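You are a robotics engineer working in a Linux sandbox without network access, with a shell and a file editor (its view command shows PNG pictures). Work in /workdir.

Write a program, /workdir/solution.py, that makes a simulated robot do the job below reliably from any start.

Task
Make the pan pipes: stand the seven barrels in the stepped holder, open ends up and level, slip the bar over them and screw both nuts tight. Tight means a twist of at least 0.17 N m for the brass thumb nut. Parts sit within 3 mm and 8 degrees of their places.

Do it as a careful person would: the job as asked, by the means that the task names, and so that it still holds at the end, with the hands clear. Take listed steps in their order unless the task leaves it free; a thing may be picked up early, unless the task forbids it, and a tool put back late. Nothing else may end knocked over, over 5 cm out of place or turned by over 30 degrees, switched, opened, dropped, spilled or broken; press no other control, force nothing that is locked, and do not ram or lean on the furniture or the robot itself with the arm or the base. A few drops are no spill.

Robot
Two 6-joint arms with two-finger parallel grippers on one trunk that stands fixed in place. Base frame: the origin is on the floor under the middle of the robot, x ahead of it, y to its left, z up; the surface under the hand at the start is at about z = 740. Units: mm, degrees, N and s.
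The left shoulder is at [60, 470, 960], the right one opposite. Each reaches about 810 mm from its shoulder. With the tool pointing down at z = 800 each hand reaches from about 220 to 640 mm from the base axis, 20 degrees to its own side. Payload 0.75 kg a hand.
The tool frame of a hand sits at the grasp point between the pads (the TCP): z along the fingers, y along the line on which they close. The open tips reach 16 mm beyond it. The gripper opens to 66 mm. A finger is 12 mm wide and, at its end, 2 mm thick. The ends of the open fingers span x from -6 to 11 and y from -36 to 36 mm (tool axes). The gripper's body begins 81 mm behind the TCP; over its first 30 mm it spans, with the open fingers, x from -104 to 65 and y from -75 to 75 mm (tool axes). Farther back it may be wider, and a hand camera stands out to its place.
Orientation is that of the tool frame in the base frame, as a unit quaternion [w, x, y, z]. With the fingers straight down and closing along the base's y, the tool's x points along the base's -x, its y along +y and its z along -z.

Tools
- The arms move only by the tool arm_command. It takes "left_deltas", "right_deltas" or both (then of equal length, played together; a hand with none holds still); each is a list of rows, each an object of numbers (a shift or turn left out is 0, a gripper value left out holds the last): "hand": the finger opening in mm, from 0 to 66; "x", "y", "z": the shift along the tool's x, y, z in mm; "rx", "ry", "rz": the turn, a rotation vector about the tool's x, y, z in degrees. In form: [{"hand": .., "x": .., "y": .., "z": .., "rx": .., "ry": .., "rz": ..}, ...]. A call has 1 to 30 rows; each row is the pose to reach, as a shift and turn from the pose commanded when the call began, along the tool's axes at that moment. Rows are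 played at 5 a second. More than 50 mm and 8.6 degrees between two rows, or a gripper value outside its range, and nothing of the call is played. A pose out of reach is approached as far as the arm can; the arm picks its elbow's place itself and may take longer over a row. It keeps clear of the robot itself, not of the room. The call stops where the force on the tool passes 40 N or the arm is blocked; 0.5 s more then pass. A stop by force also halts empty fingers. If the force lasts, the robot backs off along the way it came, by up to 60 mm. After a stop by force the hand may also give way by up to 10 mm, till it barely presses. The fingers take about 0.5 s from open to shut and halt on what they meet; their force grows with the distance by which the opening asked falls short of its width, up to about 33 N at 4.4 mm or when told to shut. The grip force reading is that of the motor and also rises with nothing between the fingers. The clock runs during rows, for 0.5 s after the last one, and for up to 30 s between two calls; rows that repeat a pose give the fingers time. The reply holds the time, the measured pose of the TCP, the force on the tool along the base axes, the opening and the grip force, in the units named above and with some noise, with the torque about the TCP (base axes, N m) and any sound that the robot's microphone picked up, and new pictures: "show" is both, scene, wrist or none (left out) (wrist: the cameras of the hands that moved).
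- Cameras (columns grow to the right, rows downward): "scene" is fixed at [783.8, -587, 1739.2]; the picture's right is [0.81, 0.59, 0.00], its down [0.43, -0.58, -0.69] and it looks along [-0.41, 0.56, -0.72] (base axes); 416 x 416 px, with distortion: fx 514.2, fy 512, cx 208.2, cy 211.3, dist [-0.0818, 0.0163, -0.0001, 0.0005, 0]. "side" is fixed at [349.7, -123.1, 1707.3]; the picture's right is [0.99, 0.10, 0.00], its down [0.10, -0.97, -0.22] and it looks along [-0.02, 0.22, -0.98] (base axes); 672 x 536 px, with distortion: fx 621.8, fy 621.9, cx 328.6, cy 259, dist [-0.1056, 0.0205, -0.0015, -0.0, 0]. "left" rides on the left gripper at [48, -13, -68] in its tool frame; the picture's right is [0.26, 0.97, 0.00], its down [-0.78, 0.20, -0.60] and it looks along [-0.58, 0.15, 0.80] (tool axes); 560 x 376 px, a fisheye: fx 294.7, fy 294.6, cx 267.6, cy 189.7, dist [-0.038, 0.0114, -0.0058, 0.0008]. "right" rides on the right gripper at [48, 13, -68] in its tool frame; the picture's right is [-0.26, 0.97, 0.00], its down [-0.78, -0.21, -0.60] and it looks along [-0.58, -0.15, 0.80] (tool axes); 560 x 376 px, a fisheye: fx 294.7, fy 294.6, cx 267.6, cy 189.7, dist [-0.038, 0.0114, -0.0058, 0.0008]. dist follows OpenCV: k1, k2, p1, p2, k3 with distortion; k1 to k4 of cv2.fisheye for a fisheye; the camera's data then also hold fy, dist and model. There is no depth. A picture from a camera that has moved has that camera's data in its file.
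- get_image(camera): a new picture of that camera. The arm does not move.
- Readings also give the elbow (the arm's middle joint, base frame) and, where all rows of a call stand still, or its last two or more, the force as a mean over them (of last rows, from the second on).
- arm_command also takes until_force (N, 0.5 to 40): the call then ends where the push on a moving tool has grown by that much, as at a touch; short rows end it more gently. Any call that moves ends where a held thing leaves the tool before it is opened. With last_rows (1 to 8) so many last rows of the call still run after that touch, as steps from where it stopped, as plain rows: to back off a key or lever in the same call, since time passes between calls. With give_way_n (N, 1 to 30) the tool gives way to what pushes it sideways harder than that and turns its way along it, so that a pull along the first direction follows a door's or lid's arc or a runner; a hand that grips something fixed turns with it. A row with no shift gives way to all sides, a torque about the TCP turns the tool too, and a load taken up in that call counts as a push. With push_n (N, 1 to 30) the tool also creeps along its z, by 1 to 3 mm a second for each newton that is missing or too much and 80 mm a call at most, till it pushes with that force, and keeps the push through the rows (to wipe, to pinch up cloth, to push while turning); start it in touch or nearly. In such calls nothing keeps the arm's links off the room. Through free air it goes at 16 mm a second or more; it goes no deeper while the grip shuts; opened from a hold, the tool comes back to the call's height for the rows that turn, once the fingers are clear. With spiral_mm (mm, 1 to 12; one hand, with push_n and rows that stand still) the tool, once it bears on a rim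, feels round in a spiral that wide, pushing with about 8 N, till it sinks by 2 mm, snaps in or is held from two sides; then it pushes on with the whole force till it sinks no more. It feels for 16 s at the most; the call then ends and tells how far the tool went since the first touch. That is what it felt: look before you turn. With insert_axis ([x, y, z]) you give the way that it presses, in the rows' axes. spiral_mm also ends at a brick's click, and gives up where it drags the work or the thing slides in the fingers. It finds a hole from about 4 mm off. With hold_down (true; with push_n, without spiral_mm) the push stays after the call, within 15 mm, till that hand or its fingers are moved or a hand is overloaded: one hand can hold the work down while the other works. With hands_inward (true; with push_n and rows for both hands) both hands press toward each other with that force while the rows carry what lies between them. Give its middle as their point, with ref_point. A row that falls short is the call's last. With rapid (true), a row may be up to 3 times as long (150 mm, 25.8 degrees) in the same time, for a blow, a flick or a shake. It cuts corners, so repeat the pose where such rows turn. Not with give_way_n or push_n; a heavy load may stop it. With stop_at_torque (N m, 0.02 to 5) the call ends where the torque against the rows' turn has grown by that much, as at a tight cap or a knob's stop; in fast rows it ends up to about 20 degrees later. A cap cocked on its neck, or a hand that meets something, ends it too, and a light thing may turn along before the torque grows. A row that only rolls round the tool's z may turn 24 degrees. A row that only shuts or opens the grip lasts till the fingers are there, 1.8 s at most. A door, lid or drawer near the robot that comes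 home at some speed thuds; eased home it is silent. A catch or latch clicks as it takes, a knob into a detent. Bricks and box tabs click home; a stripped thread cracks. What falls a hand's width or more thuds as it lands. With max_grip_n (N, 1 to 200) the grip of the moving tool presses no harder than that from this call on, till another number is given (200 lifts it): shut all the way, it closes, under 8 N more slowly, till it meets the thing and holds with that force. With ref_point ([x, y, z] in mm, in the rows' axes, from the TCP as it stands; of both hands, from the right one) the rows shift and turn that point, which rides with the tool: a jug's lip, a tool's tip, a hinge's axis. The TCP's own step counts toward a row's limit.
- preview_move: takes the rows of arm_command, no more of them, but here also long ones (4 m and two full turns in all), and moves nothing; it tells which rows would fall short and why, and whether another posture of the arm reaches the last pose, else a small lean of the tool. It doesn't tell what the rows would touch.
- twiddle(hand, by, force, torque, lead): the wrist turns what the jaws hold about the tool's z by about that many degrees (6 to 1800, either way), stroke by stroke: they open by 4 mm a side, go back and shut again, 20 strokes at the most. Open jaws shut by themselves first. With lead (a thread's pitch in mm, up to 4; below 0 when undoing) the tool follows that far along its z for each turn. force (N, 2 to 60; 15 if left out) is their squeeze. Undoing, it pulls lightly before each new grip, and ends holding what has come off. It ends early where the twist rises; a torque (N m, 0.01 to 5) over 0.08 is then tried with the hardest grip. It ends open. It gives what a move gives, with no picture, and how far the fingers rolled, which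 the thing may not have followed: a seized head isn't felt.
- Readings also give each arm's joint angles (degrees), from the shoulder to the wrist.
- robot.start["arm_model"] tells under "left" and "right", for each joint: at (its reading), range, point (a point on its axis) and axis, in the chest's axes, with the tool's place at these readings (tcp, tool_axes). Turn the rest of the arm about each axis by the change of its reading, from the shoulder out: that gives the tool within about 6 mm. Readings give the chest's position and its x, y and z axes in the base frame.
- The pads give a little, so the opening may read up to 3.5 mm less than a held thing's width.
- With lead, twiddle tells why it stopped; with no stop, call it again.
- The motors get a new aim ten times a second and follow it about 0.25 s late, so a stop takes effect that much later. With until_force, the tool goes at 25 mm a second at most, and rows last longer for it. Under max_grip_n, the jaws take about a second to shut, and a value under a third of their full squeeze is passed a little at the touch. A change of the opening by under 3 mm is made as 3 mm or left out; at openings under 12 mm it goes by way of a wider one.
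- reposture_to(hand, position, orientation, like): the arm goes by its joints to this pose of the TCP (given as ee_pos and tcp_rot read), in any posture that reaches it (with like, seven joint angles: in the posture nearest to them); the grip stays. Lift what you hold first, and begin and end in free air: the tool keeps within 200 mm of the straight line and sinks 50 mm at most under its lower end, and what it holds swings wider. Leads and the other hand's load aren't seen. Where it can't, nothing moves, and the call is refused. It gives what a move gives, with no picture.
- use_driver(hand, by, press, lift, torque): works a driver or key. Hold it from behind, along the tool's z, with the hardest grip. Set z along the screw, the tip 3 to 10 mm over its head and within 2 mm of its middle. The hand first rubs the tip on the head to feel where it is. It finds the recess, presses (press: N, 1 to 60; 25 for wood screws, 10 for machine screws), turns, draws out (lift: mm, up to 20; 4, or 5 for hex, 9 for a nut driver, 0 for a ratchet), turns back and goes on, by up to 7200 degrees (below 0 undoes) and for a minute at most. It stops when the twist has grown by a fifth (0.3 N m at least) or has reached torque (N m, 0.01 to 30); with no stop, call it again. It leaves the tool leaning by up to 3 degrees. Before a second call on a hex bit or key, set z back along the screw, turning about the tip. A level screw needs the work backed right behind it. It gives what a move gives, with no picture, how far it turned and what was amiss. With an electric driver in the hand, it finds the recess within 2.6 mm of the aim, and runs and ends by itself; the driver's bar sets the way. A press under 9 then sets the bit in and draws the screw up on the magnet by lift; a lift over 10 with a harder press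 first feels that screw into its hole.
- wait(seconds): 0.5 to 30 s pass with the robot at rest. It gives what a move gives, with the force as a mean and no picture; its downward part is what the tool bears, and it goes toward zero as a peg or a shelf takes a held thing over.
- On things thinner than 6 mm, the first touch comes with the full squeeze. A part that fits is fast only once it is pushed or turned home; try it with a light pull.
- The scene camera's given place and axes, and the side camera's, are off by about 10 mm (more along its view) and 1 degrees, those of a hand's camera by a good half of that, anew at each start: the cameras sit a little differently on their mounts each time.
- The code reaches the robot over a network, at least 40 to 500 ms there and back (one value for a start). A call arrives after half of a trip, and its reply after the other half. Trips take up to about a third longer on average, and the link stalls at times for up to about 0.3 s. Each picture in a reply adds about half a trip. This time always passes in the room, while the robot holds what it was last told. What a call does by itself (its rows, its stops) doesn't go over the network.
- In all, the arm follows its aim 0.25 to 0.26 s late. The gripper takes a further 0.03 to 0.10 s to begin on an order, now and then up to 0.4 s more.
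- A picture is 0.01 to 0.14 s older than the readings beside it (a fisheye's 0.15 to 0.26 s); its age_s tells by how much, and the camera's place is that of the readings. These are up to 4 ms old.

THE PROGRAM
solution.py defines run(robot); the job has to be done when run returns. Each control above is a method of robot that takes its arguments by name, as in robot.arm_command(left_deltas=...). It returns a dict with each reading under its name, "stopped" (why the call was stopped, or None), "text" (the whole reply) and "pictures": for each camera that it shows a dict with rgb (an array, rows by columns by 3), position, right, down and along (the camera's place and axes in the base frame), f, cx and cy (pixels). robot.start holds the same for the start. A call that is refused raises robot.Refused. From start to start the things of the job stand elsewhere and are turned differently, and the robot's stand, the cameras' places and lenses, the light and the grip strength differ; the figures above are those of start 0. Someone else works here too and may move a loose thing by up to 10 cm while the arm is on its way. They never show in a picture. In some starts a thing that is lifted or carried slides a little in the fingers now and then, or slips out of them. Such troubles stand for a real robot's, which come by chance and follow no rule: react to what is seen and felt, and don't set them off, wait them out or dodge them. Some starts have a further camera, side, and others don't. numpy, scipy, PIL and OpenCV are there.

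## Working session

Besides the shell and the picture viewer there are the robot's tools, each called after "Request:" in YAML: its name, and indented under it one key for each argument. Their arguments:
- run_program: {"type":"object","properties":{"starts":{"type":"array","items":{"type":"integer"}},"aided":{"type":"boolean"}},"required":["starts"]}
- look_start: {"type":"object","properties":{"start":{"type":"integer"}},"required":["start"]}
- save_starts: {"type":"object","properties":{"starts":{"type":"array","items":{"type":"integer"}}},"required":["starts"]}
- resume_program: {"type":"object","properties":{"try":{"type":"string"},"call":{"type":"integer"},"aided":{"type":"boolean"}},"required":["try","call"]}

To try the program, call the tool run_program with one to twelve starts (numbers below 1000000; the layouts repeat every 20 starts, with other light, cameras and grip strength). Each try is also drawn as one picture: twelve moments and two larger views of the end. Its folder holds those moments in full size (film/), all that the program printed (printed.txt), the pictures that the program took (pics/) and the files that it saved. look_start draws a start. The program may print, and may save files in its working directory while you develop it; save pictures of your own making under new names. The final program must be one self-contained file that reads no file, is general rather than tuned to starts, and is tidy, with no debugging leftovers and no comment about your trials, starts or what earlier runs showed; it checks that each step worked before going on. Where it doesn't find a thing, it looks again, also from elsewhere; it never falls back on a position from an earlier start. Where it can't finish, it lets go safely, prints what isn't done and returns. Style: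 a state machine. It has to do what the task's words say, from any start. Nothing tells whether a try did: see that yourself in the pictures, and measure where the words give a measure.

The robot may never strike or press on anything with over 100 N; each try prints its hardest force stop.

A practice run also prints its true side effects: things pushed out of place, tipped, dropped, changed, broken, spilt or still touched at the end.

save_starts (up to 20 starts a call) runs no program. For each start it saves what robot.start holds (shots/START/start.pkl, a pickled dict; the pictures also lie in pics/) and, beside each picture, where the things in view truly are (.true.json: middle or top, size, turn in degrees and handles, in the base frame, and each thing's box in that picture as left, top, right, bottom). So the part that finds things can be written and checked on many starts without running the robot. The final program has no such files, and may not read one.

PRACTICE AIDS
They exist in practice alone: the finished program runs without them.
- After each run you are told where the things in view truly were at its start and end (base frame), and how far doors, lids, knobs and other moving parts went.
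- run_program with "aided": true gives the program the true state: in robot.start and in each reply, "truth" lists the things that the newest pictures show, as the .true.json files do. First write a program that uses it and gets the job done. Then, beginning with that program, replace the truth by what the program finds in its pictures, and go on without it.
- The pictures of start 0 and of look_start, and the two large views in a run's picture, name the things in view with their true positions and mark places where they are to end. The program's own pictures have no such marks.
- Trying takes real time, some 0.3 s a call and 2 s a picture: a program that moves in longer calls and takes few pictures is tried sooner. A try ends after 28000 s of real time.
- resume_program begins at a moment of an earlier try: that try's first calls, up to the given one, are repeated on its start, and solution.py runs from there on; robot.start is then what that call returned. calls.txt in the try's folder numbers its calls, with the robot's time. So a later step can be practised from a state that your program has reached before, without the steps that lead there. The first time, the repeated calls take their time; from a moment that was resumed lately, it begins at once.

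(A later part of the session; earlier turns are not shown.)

```bash
cd /workdir && sed -n 1,620p solution.py
```

```text
"""Make the pan pipes: seven barrels into the stepped holder, the bar over them, both thumb nuts tight.

The shapes of the kit are known; where it stands, and where the hands truly are, is learnt by laying those shapes over
the hand cameras' pictures. The state machine is the class Job, at the end.
"""
import collections
import itertools
import math

import cv2
import numpy as np
from scipy.spatial.transform import Rotation

DEG = math.pi / 180
UP = np.array([0, 0, 1.0])


# ---------------------------------------------------------------- geometry

def unit(v):
    v = np.asarray(v, float)
    return v / np.maximum(np.linalg.norm(v, axis=-1, keepdims=True), 1e-12)


def rot(vector):
    return Rotation.from_rotvec(vector).as_matrix()


def rotvec(matrix):
    return Rotation.from_matrix(matrix).as_rotvec()


def frame(turn=None, place=(0, 0, 0)):
    pose = np.eye(4)
    pose[:3, 3] = place
    if turn is not None:
        pose[:3, :3] = turn
    return pose


def shifted(x=0.0, y=0.0, z=0.0):
    return frame(None, (x, y, z))


def yawed(angle, place=(0, 0, 0)):
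    return frame(rot([0, 0, angle]), place)


def squared_up(axes, place):
    u, _, vt = np.linalg.svd(np.array(axes, float).T)
    return frame(u @ vt, place)


def inv(pose):
    return frame(pose[:3, :3].T, -pose[:3, :3].T @ pose[:3, 3])


def apply(pose, points):
    return np.asarray(points, float) @ pose[:3, :3].T + pose[:3, 3]


def twist(step):
    return frame(rot(step[3:]), step[:3])


def adjoint(pose):
    turn = pose[:3, :3]
    return np.block([[turn, np.cross(pose[:3, 3], turn.T).T], [0 * turn, turn]])


def difference(a, b):
    """Shift and turn that lead from pose a to pose b, in the axes that both are given in."""
    return np.r_[b[:3, 3] - a[:3, 3], rotvec(b[:3, :3] @ a[:3, :3].T)]


def line(a, b, pace, turn=3 * DEG):
    """Evenly spaced poses from a (left out) to b."""
    way = difference(a, b)
    count = max(1, math.ceil(np.linalg.norm(way[:3]) / pace), math.ceil(np.linalg.norm(way[3:]) / turn))
    return [frame(rot(way[3:] * k / count) @ a[:3, :3], a[:3, 3] + way[:3] * k / count) for k in range(1, count + 1)]


def angle_between(a, b):
    return math.acos(np.clip(unit(a) @ unit(b), -1, 1))


def tilt_of(pose):
    return math.acos(np.clip(pose[2, 2], -1, 1))


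def sample(image, pixels):
    if not pixels.size:
        return np.zeros(pixels.shape[:-1] + image.shape[2:])
    flat = pixels.reshape(len(pixels), -1, 2).astype(np.float32)
    values = cv2.remap(image, flat[..., 0], flat[..., 1], cv2.INTER_LINEAR, borderMode=cv2.BORDER_REPLICATE)
    return values.reshape(pixels.shape[:-1] + image.shape[2:])


class View:
    """One picture with its lens."""

    def __init__(self, picture):
        self.rgb = np.asarray(picture['rgb'], np.float32)
        self.focus = np.array([picture['f'], picture.get('fy', picture['f'])])
        self.centre = np.array([picture['cx'], picture['cy']])
        self.k = np.array(picture.get('dist', [0] * 5), float)
        self.fisheye = picture.get('model') == 'fisheye'
        self.given = squared_up([picture['right'], picture['down'], picture['along']], picture['position'])

    def bend(self, s):
        return 1 + s * (self.k[0] + s * (self.k[1] + s * (self.k[2] + s * self.k[3])))

    def project(self, p):
        if self.fisheye:
            r = np.maximum(np.hypot(p[..., 0], p[..., 1]), 1e-9)
            angle = np.arctan2(r, p[..., 2])
            return p[..., :2] * (angle * self.bend(angle ** 2) / r)[..., None] * self.focus + self.centre
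        k, x, y = self.k, p[..., 0] / p[..., 2], p[..., 1] / p[..., 2]
        s = x * x + y * y
        g = 1 + s * (k[0] + s * (k[1] + s * k[4]))
        bent = [x * g + 2 * k[2] * x * y + k[3] * (s + 2 * x * x), y * g + k[2] * (s + 2 * y * y) + 2 * k[3] * x * y]
        return np.stack(bent, -1) * self.focus + self.centre

    def rays(self, pixels):
        q = (np.asarray(pixels, float) - self.centre) / self.focus
        if self.fisheye:
            angle = r = np.maximum(np.linalg.norm(q, axis=-1), 1e-9)
            for _ in range(6):
                angle = r / self.bend(angle ** 2)
            return np.concatenate([q * (np.sin(angle) / r)[..., None], np.cos(angle)[..., None]], -1)
        p = np.concatenate([q, np.ones(q.shape[:-1] + (1,))], -1)
        for _ in range(6):
            p[..., :2] += q - (self.project(p) - self.centre) / self.focus
        return unit(p)

    def glare(self, pixels):
        return sample(self.rgb, pixels)[..., :2].min(-1) > 243

    def sees(self, p):
        pixels, size = self.project(p), np.array(self.rgb.shape[1::-1])
        inside = (pixels > 5).all(-1) & (pixels < size - 6).all(-1)
        return inside & (p[..., 2] > 5) & (unit(p)[..., 2] > (.56 if self.fisheye else .7))


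class Chain:
    """Kinematics of one arm in the base frame."""

    def __init__(self, model, chest):
        self.used = [i for i, axis in enumerate(model['axis']) if np.linalg.norm(axis) > .5]
        self.zero = np.radians(model['at'])[self.used]
        self.limits = np.radians(model['range'])[self.used]
        self.axes = unit(np.array(model['axis'])[self.used])
        self.points = np.array(model['point'])[self.used] + chest
        self.tool = squared_up(model['tool_axes'], np.array(model['tcp']) + chest)
        self.shoulder, self.wrist = self.points[1], apply(inv(self.tool), self.points[4])
        upper = self.points[2] - self.shoulder
        self.upper, self.fore = np.linalg.norm(upper), np.linalg.norm(self.points[4] - self.points[2])
        self.crook = math.atan2(upper @ np.cross(self.axes[1], UP), upper[2]) - self.zero[1]

    def forward(self, q):
        """The tool's pose and its Jacobian."""
        turn, place, axes, points = np.eye(3), np.zeros(3), [], []
        for step, axis, point in zip(rot(self.axes * (q - self.zero)[:, None]), self.axes, self.points):
            axes.append(turn @ axis)
            points.append(turn @ point + place)
            turn = turn @ step
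            place = points[-1] - turn @ point
        pose = frame(turn, place) @ self.tool
        return pose, np.vstack([np.cross(axes, pose[:3, 3] - points).T, np.transpose(axes)])

    def backward(self, goals):
        """Joint angles for many tool poses, elbow up. The arm is straight for those that are too far."""
        way = goals[:, :3, :3] @ self.wrist + goals[:, :3, 3] - self.shoulder
        a, b, c = self.upper, self.fore, np.linalg.norm(way, axis=1)
        swing = np.arctan2(way[:, 1], way[:, 0])
        lift = np.arccos(way[:, 2] / c) - np.arccos(np.clip((a * a + c * c - b * b) / (2 * a * c), -1, 1))
        bend = np.arccos(np.clip((c * c - a * a - b * b) / (2 * a * b), -1, 1))
        m = Rotation.from_euler('ZY', np.c_[swing, lift + bend]).inv().as_matrix() @ goals[:, :3, :3]
        sign = np.sign(self.axes[0, 2])
        return np.c_[sign * swing, lift - self.crook, bend + self.crook, sign * np.arctan2(m[:, 1, 2], m[:, 0, 2]),
                     np.arccos(np.clip(m[:, 2, 2], -1, 1)), sign * np.arctan2(m[:, 2, 1], -m[:, 2, 0])]

    def solve(self, goal):
        q = self.backward(goal[None])[0]
        for _ in range(2):
            pose, jacobian = self.forward(q)
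            q = q + np.clip(np.linalg.lstsq(jacobian, difference(pose, goal), rcond=None)[0], -.02, .02)
        return q


# ---------------------------------------------------------------- finding modelled edges in pictures

PAINT = {'table': (188, 188, 153), 'board': (86, 115, 128), 'ply': (157, 154, 117), 'block': (128, 110, 79),
         'bar': (137, 114, 88), 'hole': (38, 34, 22), 'steel': (150, 155, 160), 'label': (205, 215, 212),
         'finger': (42, 46, 44), 'glare': (255, 255, 215), 'brass': (150, 135, 48), 'pink': (165, 110, 134),
         'purple': (100, 72, 140), 'blue': (58, 86, 148), 'green': (59, 128, 71), 'yellow': (160, 148, 44),
         'orange': (165, 102, 40), 'red': (136, 58, 49)}
PAINTS = list(PAINT)
SHADES = np.log(np.array(list(PAINT.values()), float) + 8)
GLOSSY = PAINTS.index('pink')


class Solid:
    """A convex piece: a prism given by the corners of its two ends, or a cylinder along z."""

    def __init__(self, paint, corners=None, centre=None, radius=0, half=0, traced=True):
        self.paint, self.traced = PAINTS.index(paint), traced
        self.round = corners is None
        if self.round:
            self.centre, self.radius, self.half = np.array(centre, float), radius, half
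            self.reach = math.hypot(radius, half)
            turns = np.arange(16) * math.pi / 8
            self.corners = self.centre + [(radius * math.cos(a), radius * math.sin(a), z)
                                          for z in (-half, half) for a in turns]
            return
        self.corners = np.array(corners, float)
        self.centre = self.corners.mean(0)
        self.reach = np.linalg.norm(self.corners - self.centre, axis=1).max()
        n = len(self.corners) // 2
        ring = [(i, (i + 1) % n) for i in range(n)]
        self.links = np.array(ring + [(a + n, b + n) for a, b in ring] + [(i, i + n) for i in range(n)])
        a, b, c = self.corners[np.array([(0, 1, 2), (n, n + 1, n + 2)] + [(i, j, j + n) for i, j in ring]).T]
        normals = unit(np.cross(b - a, c - a))
        self.normals = normals * np.sign(((a - self.centre) * normals).sum(1))[:, None]
        self.offsets = (a * self.normals).sum(1)

    def hit(self, eye, rays):
        """Distance at which each ray enters the solid; inf where it misses."""
        if self.round:
            o = eye - self.centre
            a = np.maximum((rays[:, :2] ** 2).sum(1), 1e-12)
            b = rays[:, :2] @ o[:2]
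            disc = b * b - a * (o[:2] @ o[:2] - self.radius ** 2)
            root = np.sqrt(np.maximum(disc, 0))
            caps = (np.array([-self.half, self.half]) - o[2]) / (rays[:, 2:] + 1e-12)
            near = np.maximum((-b - root) / a, caps.min(1))
            far = np.where(disc > 0, np.minimum((-b + root) / a, caps.max(1)), -np.inf)
        else:
            slope = rays @ self.normals.T + 1e-12
            at = (self.offsets - self.normals @ eye) / slope
            near, far = np.where(slope < 0, at, -np.inf).max(1), np.where(slope > 0, at, np.inf).min(1)
        return np.where((near < far) & (near > 0), near, np.inf)

    def outline(self, eye, pitch):
        """Points and directions along the edges, about pitch radians apart as seen from eye.

        The sheen of a glossy tube blurs its flanks inward, so these points are numbered in opposite pairs.
        """
        step = max(pitch * np.linalg.norm(self.centre - eye), .5)
        points, tangents, pairs, ends = [], [], [], []
        if self.round:
            n = max(12, int(4 * math.pi * self.radius / step))
            turns = (np.arange(n) + .5) * 2 * math.pi / n
            ring = np.stack([np.cos(turns), np.sin(turns), 0 * turns], 1)
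            for z in [self.half] if self.half < .1 else [self.half, -self.half]:
                points.append(self.centre + ring * self.radius + [0, 0, z])
                tangents.append(np.cross(UP, ring))
                pairs.append(np.zeros(n, int))
            o = eye - self.centre
            if math.hypot(o[0], o[1]) > self.radius * 1.05 and self.half >= .1:
                for side in (-1, 1):
                    a = math.atan2(o[1], o[0]) + side * math.acos(self.radius / math.hypot(o[0], o[1]))
                    p = self.centre + self.radius * np.array([math.cos(a), math.sin(a), 0])
                    ends.append((p - UP * self.half, p + UP * self.half))
        else:
            ends = self.corners[self.links]
        for a, b in ends:
            n = max(1, min(48, int(np.linalg.norm(b - a) / step + 1e-6)))
            points.append(a + ((np.arange(n) + .5) / n)[:, None] * (b - a))
            tangents.append(np.tile(unit(b - a), (n, 1)))
            pairs.append(np.arange(1, n + 1) * (self.paint >= GLOSSY))
        return np.vstack(points), np.vstack(tangents), np.concatenate(pairs)


def box(paint, xs, ys, zs, traced=True):
    ring = [(xs[0], ys[0]), (xs[1], ys[0]), (xs[1], ys[1]), (xs[0], ys[1])]
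    return Solid(paint, [(x, y, z) for z in zs for x, y in ring], traced=traced)


def cylinder(paint, x, y, zs, radius, traced=True):
    return Solid(paint, centre=(x, y, (zs[0] + zs[1]) / 2), radius=radius, half=(zs[1] - zs[0]) / 2, traced=traced)


def opening(x, y, z, radius, traced=True):
    return cylinder('hole', x, y, (z - .03, z + .03), radius, traced)


def cast(parts, rays):
    """Depth, paint and part index of the first thing on each camera ray. A part is (pose in the camera, solids)."""
    depth, paint, owner = np.full(len(rays), np.inf), np.zeros(len(rays), int), np.full(len(rays), -1)
    for index, (pose, solids) in enumerate(parts):
        eye, local = inv(pose)[:3, 3], rays @ pose[:3, :3]
        for solid in solids:
            way = solid.centre - eye
            gap = way @ way - solid.reach ** 2
            near = np.flatnonzero(local @ way > math.sqrt(gap)) if gap > 0 else np.arange(len(rays))
            if len(near):
                at = solid.hit(eye, local[near])
                first = at < depth[near]
                near = near[first]
                depth[near], paint[near], owner[near] = at[first], solid.paint, index
    return depth, paint, owner


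class Edges:
    """Visible edge points of some parts, with the colour step to be expected across each."""

    def __init__(self, view, parts, wanted, pitch):
        found = [(np.zeros((0, 3)), np.zeros((0, 3)), np.zeros(0, int), np.zeros(0, int))]
        for index in wanted:
            pose, solids = parts[index]
            for solid in solids:
                if solid.traced:
                    p, t, pair = solid.outline(inv(pose)[:3, 3], pitch)
                    found.append((apply(pose, p), t @ pose[:3, :3].T, np.full(len(p), index),
                                  np.where(pair, pair + 50 * index, 0)))
        self.point, tangent, self.owner, self.pair = (np.concatenate(a) for a in zip(*found))
        self.pixel = view.project(self.point)
        self.normal = unit(view.project(self.point + tangent * .1) - self.pixel)[:, ::-1] * [1, -1]
        self.keep(view.sees(self.point))
        self.keep(cast(parts, unit(self.point))[0] > np.linalg.norm(self.point, axis=1) - 1.5)
        across = self.pixel[:, None] + self.normal[:, None] * np.array([-3, -.6, .6, 3])[:, None]
        _, paint, owner = (a.reshape(-1, 4) for a in cast(parts, view.rays(across.reshape(-1, 2))))
        glaring = view.glare(self.pixel[:, None] + self.normal[:, None] * np.array([-4, -4, 4, 4])[:, None])
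        paint[glaring & (paint == PAINTS.index('brass'))] = PAINTS.index('glare')
        self.paints = paint[:, 1:3]
        stark = np.isin(self.paints, [PAINTS.index(name) for name in ('hole', 'finger', 'glare')]).any(1)
        stark &= self.pair == 0
        step = SHADES[paint[:, 1]] - SHADES[paint[:, 2]]
        self.weights = unit(step - np.where(stark, 0, .85 + .15 * (self.pair > 0))[:, None] * step.mean(1)[:, None])
        self.contrast = (step * self.weights).sum(1)
        outer, outer_owner = paint[:, [0, 3]], owner[:, [0, 3]]
        rim = (outer == PAINTS.index('hole')) & (outer_owner == owner[:, 1:3]) & (self.paints >= GLOSSY)
        clean = ((outer == self.paints) | rim).all(1)
        own = (owner[:, 1:3] == self.owner[:, None]).any(1)
        self.keep(clean & own & (self.contrast > .2) & (paint != PAINTS.index('steel')).all(1))
        self.keep((self.pair == 0) | (np.bincount(self.pair, minlength=1)[self.pair] == 2))

    def keep(self, which):
        for name, values in vars(self).items():
            setattr(self, name, values[which])

    def paired(self, values):
        """These values, with those of each pair of points replaced by their mean."""
        sums = np.zeros((self.pair.max() + 1,) + values.shape[1:])
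        np.add.at(sums, self.pair, values)
        return np.where((self.pair > 0).reshape((-1,) + (1,) * (values.ndim - 1)), sums[self.pair] / 2, values)

    def search(self, view, reach):
        """Offset along each normal of the matching step within about reach pixels, and whether there is one."""
        soft = self.pair > 0
        reach = reach + 1.5 * soft
        steps = np.arange(-math.ceil(reach.max()) - 4, math.ceil(reach.max()) + 4.01, .5)
        lines = self.pixel[:, None] + self.normal[:, None] * steps[:, None]
        side = self.normal[:, None, ::-1] * [1.3, -1.3]
        colours = sum(sample(view.rgb, lines + k * side) for k in (-1, 0, 1)) / 3
        shade = (np.log(colours + 8) * self.weights[:, None]).sum(2)
        drop = np.where(soft[:, None], shade[:, 3:-13] - shade[:, 13:-3], shade[:, 5:-11] - shade[:, 11:-5])
        drop /= self.contrast[:, None]
        rows, away = np.arange(len(drop)), abs(steps[8:-8]) / reach[:, None]
        best = (np.minimum(drop, 1 + .1 * drop) * np.exp(-.35 * away ** 2) * (away <= 1)).argmax(1)
        found = (drop[rows, best] > .25) & (abs(steps[best + 8]) < reach - .5)
        near = colours[rows[:, None], best[:, None] + np.arange(17)]
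        change = near[:, 2:4].sum(1) - near[:, -4:-2].sum(1)
        mix = (near * (change - soft[:, None] * change.mean(1, keepdims=True))[:, None]).sum(2)
        slope = (mix[:, :-2] - mix[:, 2:]) * (abs(np.arange(-7, 8)) <= 5 + 2 * soft[:, None])
        slope = np.maximum(slope - .4 * slope.max(1, keepdims=True), 0) + 1e-9
        offset = steps[best + 8] + slope @ np.arange(-3.5, 3.6, .5) / slope.sum(1)
        return self.paired(offset), self.paired(found * 1.0) == 1

    def slopes(self, view):
        """How each point's offset along its normal changes with a shift and turn in the camera's frame."""
        moved = view.project(self.point[:, None] + np.eye(3) * .01) - self.pixel[:, None]
        slopes = (moved * self.normal[:, None]).sum(2) / .01
        return self.paired(np.hstack([slopes, np.cross(self.point, slopes)]))

    def best_of(self, view, steps):
        """Of some shifts and turns in the camera's frame, the one that lays the edges best on the picture."""
        shade, scores = cv2.GaussianBlur(np.log(view.rgb + 8), (0, 0), 2), []
        for some in np.array_split(steps, len(steps) // 400 + 1):
            pixels = view.project(self.point @ rot(some[:, 3:]).transpose(0, 2, 1) + some[:, None, :3])
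            drop = sample(shade, pixels - self.normal * 4) - sample(shade, pixels + self.normal * 4)
            scores.append(np.clip((drop * self.weights).sum(2) / self.contrast, -.6, .6).mean(1))
        return steps[np.concatenate(scores).argmax()]


# ---------------------------------------------------------------- the kit

# Lengths in mm, in the board's frame: the origin is on the table under its middle. A barrel is (length, x, y).
TABLE_Z = 740.0
BOARD_TOP, BOARD_HALF = 11.0, (110, 260)
BARRELS = {'pink': (58.3, 60, -220), 'purple': (65.4, 0, 190), 'blue': (73.4, -60, 130), 'green': (82.4, 60, 220),
           'yellow': (87.3, 60, -160), 'orange': (98.0, 0, -190), 'red': (110.0, 60, 160)}
BARREL_RADIUS, SOCKET_TOP = 6.0, 29.0
HOLDER_AT, BAR_AT = (45, 0, 0), (-50, -20, 19)
HOLE_PITCH, STEP_PLUS_LENGTH, POST_TOP, STUD_TOP, STUD_Y = 17.0, 155.7, 102.0, 122.0, 88.0
HOLE_DEPTH, NUTS = 26.7, {'left nut': STUD_Y, 'right nut': -STUD_Y}
BAR_THICK, NUT_HEIGHT, NUT_COLLAR, NUT_RADIUS, THREAD = 8.0, 14.0, 4.0, 12.0, 6.0


def hole_mouth(name):
    return np.array([0, (list(BARRELS).index(name) - 3) * HOLE_PITCH, STEP_PLUS_LENGTH - BARRELS[name][0]])


def board_solids():
    (x, y), top = BOARD_HALF, BOARD_TOP
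    solids = [box('board', (-x, x), (-y, y), (top - .5, top)),
              box('table', (.1 - x, x - .1), (.1 - y, y - .1), (0, top - .5), False),
              box('label', (-105.3, -90.9), (-55, 55), (top, top + .2)),
              box('block', (19.6, 70.4), (-11.8, 11.8), (top, 36))]
    for s in (-1, 1):
        solids += [box('block', (19.6, 70.4), (s * 70.7, s * 112.4), (top, 36)),
                   box('block', (-69.8, -30.2), (s * 70 - 23.7, s * 70 - 16.3), (top, 19))]
    return solids + [box('block', (x - 13.4, x + 13.4), (y - 13.4, y + 13.4), (top, SOCKET_TOP))
                     for _, x, y in BARRELS.values()]


def holder_solids():
    solids = []
    for s in (-1, 1):
        solids += [box('ply', (-13, 13), (s * 59.6, s * 99.9), (BOARD_TOP, POST_TOP)),
                   cylinder('steel', 0, s * STUD_Y, (POST_TOP, STUD_TOP), 3, False)]
    for name in BARRELS:
        _, y, z = hole_mouth(name)
        solids += [box('ply', (-13, 13), (y - HOLE_PITCH / 2, y + HOLE_PITCH / 2), (BOARD_TOP, z)),
                   opening(0, y, z, 6.2)]
    return solids


def bar_solids():
    solids = []
    for s in (-1, 1):
        solids += [box('bar', (-13.8, 13.8), (s * 60.2, s * 99.8), (0, BAR_THICK)),
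                   box('bar', (s * 7.5, s * 13.8), (-60.2, 60.2), (0, BAR_THICK)),
                   opening(0, s * STUD_Y, BAR_THICK, 3.6)]
    return solids


def barrel_solids(name):
    length = BARRELS[name][0]
    return [cylinder(name, 0, 0, (0, length), BARREL_RADIUS - .1), opening(0, 0, length, 4.7, False)]


def nut_solids():
    """The flanks mirror their surroundings, so only the top face and its hole are traced."""
    return [cylinder('brass', 0, 0, (NUT_HEIGHT - .1, NUT_HEIGHT), NUT_RADIUS), opening(0, 0, NUT_HEIGHT, 3.3),
            cylinder('steel', 0, 0, (NUT_COLLAR, NUT_HEIGHT - .1), NUT_RADIUS - .1, False),
            cylinder('steel', 0, 0, (0, NUT_COLLAR), 6.5, False), opening(0, 0, 0, 3.3, False)]


def finger_solids(width):
    """The fingertips, and unpainted blocks that hide what lies behind the knuckles."""
    rings = {15.4: ((-1.4, -.06), (8.6, -.06), (8.6, 1.55), (-1.4, 1.55)),
             -25: ((-16, 4.07), (10.8, 4.07), (16.2, 20.5), (-16, 20.5))}
    solids = []
    for s in (-1, 1):
        solids += [Solid('finger', [(x, s * (width / 2 + y), z) for z, ring in rings.items() for x, y in ring]),
                   box('steel', (-30, 22), (s * (width / 2 + 16), s * (width / 2 + 50)), (-22, -75), False),
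                   box('steel', (-30, 12), (s * (width / 2 + 3), s * (width / 2 + 24)), (-23, -75), False)]
    return solids


def board_guesses(view):
    """The two likeliest poses of the board in the base frame, from its blue outline in one picture."""
    cell, centre, half = 8.0, np.array([420.0, 50.0]), 75
    cells = np.stack(np.meshgrid(*[np.arange(-half, half + 1) * cell] * 2), -1)
    shade = cv2.GaussianBlur(np.log(view.rgb + 8), (0, 0), 1)
    blue = shade[..., 2] - shade[..., 0]
    x, y = np.meshgrid(np.arange(-18, 19) * cell, np.arange(-37, 38) * cell)
    outside = np.maximum(abs(x) - BOARD_HALF[0], abs(y) - BOARD_HALF[1])
    inner, outer = (outside < -6) & (outside > -30), (outside > 6) & (outside < 30)
    pattern = (inner / inner.sum() - outer / outer.sum()).astype(np.float32)
    best = (-np.inf,)
    for angle in np.radians(np.arange(-90, 90, 3)):
        plane = yawed(angle, [*centre, TABLE_Z + BOARD_TOP])
        points = apply(inv(view.given) @ plane, np.dstack([cells, 0 * cells[..., 0]]))
        seen = view.sees(points)
        values = sample(blue, view.project(points))
        if seen.sum() < 200:
            continue
        flat = np.clip(values - np.percentile(values[seen], 15) - .3, -.25, .25) * seen
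        _, score, _, (i, j) = cv2.minMaxLoc(cv2.matchTemplate(flat.astype(np.float32), pattern, cv2.TM_CCORR))
        if score > best[0]:
            best = (score, plane @ frame(None, [*cells[j + 37, i + 18], -BOARD_TOP]))
    return [best[1], best[1] @ yawed(math.pi)] if len(best) > 1 else []


# ---------------------------------------------------------------- what is known, and how well

def spread(shift, turn):
    """Standard errors of a pose: shifts in mm and turns in degrees, each one number or three."""
    return np.r_[np.ones(3) * shift, np.ones(3) * turn * DEG]


def grid(*axes):
    return np.array(list(itertools.product(*axes)), float)


class Node:
    """An uncertain pose (in the board's frame, or the tool frame of the arm that carries it) or six joint offsets."""

    def __init__(self, slot, pose, solids=(), arm=None):
        self.slot, self.pose, self.solids, self.arm, self.known = slot, pose, solids, arm, True


class Marks(dict):
    """For each part that a picture shows: the number of its edge points, and the share of them that match."""

    def share(self, name):
        return self.get(name, (0, 0))[1]

    def confirm(self, name):
        return self.share(name) >= .5

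    def refute(self, name):
        count, share = self.get(name, (0, 0))
        return count * (.5 - share) > 10


class World:
    """One Kalman filter over the board, the parts, the arms' joint offsets and the hand cameras' mounts."""

    def __init__(self):
        self.nodes, self.cov, self.parts = [], np.zeros((0, 0)), {}
        self.site = self.add(shifted(z=TABLE_Z), spread(0, 0))
        self.site.known = False
        self.add_part('board', np.eye(4), board_solids(), spread(0, 0))
        self.add_part('holder', shifted(*HOLDER_AT), holder_solids(), spread((1, 1, .1), (.1, .1, .5)))
        self.add_part('bar', shifted(*BAR_AT), bar_solids(), spread((2, 2, .1), (.1, .1, 1)))
        for name, (_, x, y) in BARRELS.items():
            self.add_part(name, shifted(x, y, BOARD_TOP), barrel_solids(name), spread((.5, .5, .1), 1))
        for name, y in NUTS.items():
            self.add_part(name, shifted(0, 2.5 * y, BOARD_TOP), nut_solids(), spread(0, 0))
            self.parts[name].known = False

    def add(self, pose, errors, solids=(), arm=None):
        node = Node(slice(len(self.cov), len(self.cov) + 6), pose, solids, arm)
        self.nodes.append(node)
        self.cov = np.pad(self.cov, (0, 6))
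        self.loosen(node, errors)
        return node

    def add_part(self, name, pose, solids, errors):
        self.parts[name] = self.add(pose, errors, solids)

    def loosen(self, node, errors, about=None):
        """Allow for further errors, in the node's own axes or about another frame given like its pose."""
        lever = np.eye(6) if about is None else adjoint(inv(node.pose) @ about)
        self.cov[node.slot, node.slot] += lever * np.square(errors) @ lever.T

    def put(self, node, pose, errors, arm=None, about=None):
        """Forget all about a node and give it a new pose."""
        node.pose, node.arm, node.known = pose, arm, True
        self.cov[node.slot], self.cov[:, node.slot] = 0, 0
        self.loosen(node, errors, about)

    def pose_of(self, name):
        part = self.parts[name]
        return part.arm.tool() @ part.pose if part.arm else part.pose

    def save(self):
        return [node.pose for node in self.nodes], self.cov.copy()

    def restore(self, state):
        for node, pose in zip(self.nodes, state[0]):
            node.pose = pose
        self.cov = state[1].copy()

    def scene(self, arm):
        """What this arm's camera has before it: names, poses in the camera with solids, and their Jacobians."""
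        eye = inv(arm.mount.pose)
        pose, jacobian = arm.chain.forward(arm.q + arm.bias.pose)
        hand = eye @ inv(arm.slack.pose)
        site = hand @ inv(pose) @ self.site.pose
        carried, resting = np.zeros((2, 6, len(self.cov)))
        carried[:, arm.mount.slot] = resting[:, arm.mount.slot] = -np.eye(6)
        resting[:, arm.slack.slot], resting[:, self.site.slot] = -adjoint(eye), adjoint(site)
        resting[:, arm.bias.slot] = -adjoint(hand @ frame(pose[:3, :3].T)) @ jacobian
        names, parts, jacobians = ['fingers'], [(eye, finger_solids(arm.width))], [carried]
        for name, part in self.parts.items():
            if part.known and part.arm in (arm, None):
                names.append(name)
                parts.append(((eye if part.arm else site) @ part.pose, part.solids))
                jacobians.append((carried if part.arm else resting).copy())
                jacobians[-1][:, part.slot] = adjoint(parts[-1][0])
        return names, parts, np.array(jacobians)

    def edges(self, arm, view, wanted, pitch=.016):
        names, parts, jacobians = self.scene(arm)
        edges = Edges(view, parts, [i for i, name in enumerate(names) if name in wanted], pitch)
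        return names, edges, jacobians

    def shift(self, step):
        for node in self.nodes:
            node.pose = node.pose + step[node.slot] if node.pose.ndim == 1 else node.pose @ twist(step[node.slot])

    def snap(self, arm, view, wanted, steps):
        """A coarse start for fit: take the best of some steps of the named parts in the camera's frame."""
        names, edges, jacobians = self.edges(arm, view, wanted, .025)
        if len(edges.point) > 10:
            h = jacobians[names.index(wanted[0])]
            gain = self.cov @ h.T @ np.linalg.inv(h @ self.cov @ h.T + np.diag(spread(.2, .05) ** 2))
            self.shift(gain @ edges.best_of(view, steps))

    def fit(self, arm, view, wanted, rounds=3):
        """Draw the named parts' edges onto the picture, and mark how well they fit."""
        moved, size = np.zeros(len(self.cov)), np.eye(len(self.cov))
        for remaining in range(rounds, -1, -1):
            names, edges, jacobians = self.edges(arm, view, wanted)
            if len(edges.point) < 10:
                return Marks()
            slopes = np.einsum('ni,nij->nj', edges.slopes(view), jacobians[edges.owner])
            doubt = np.sqrt(((slopes @ self.cov) * slopes).sum(1))
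            reach = 3 + np.minimum(2.5 * doubt, 11) * (remaining / rounds) ** 2
            offset, found = edges.search(view, reach)
            step = 0 * moved
            for k in range(7):
                scale = np.maximum(reach * .6 * .7 ** k, reach * .2)
                weight = found / (1 + ((offset - slopes @ step) / scale) ** 2) ** 2 / .8 ** 2
                normal = size + self.cov @ slopes.T @ (slopes * weight[:, None])
```

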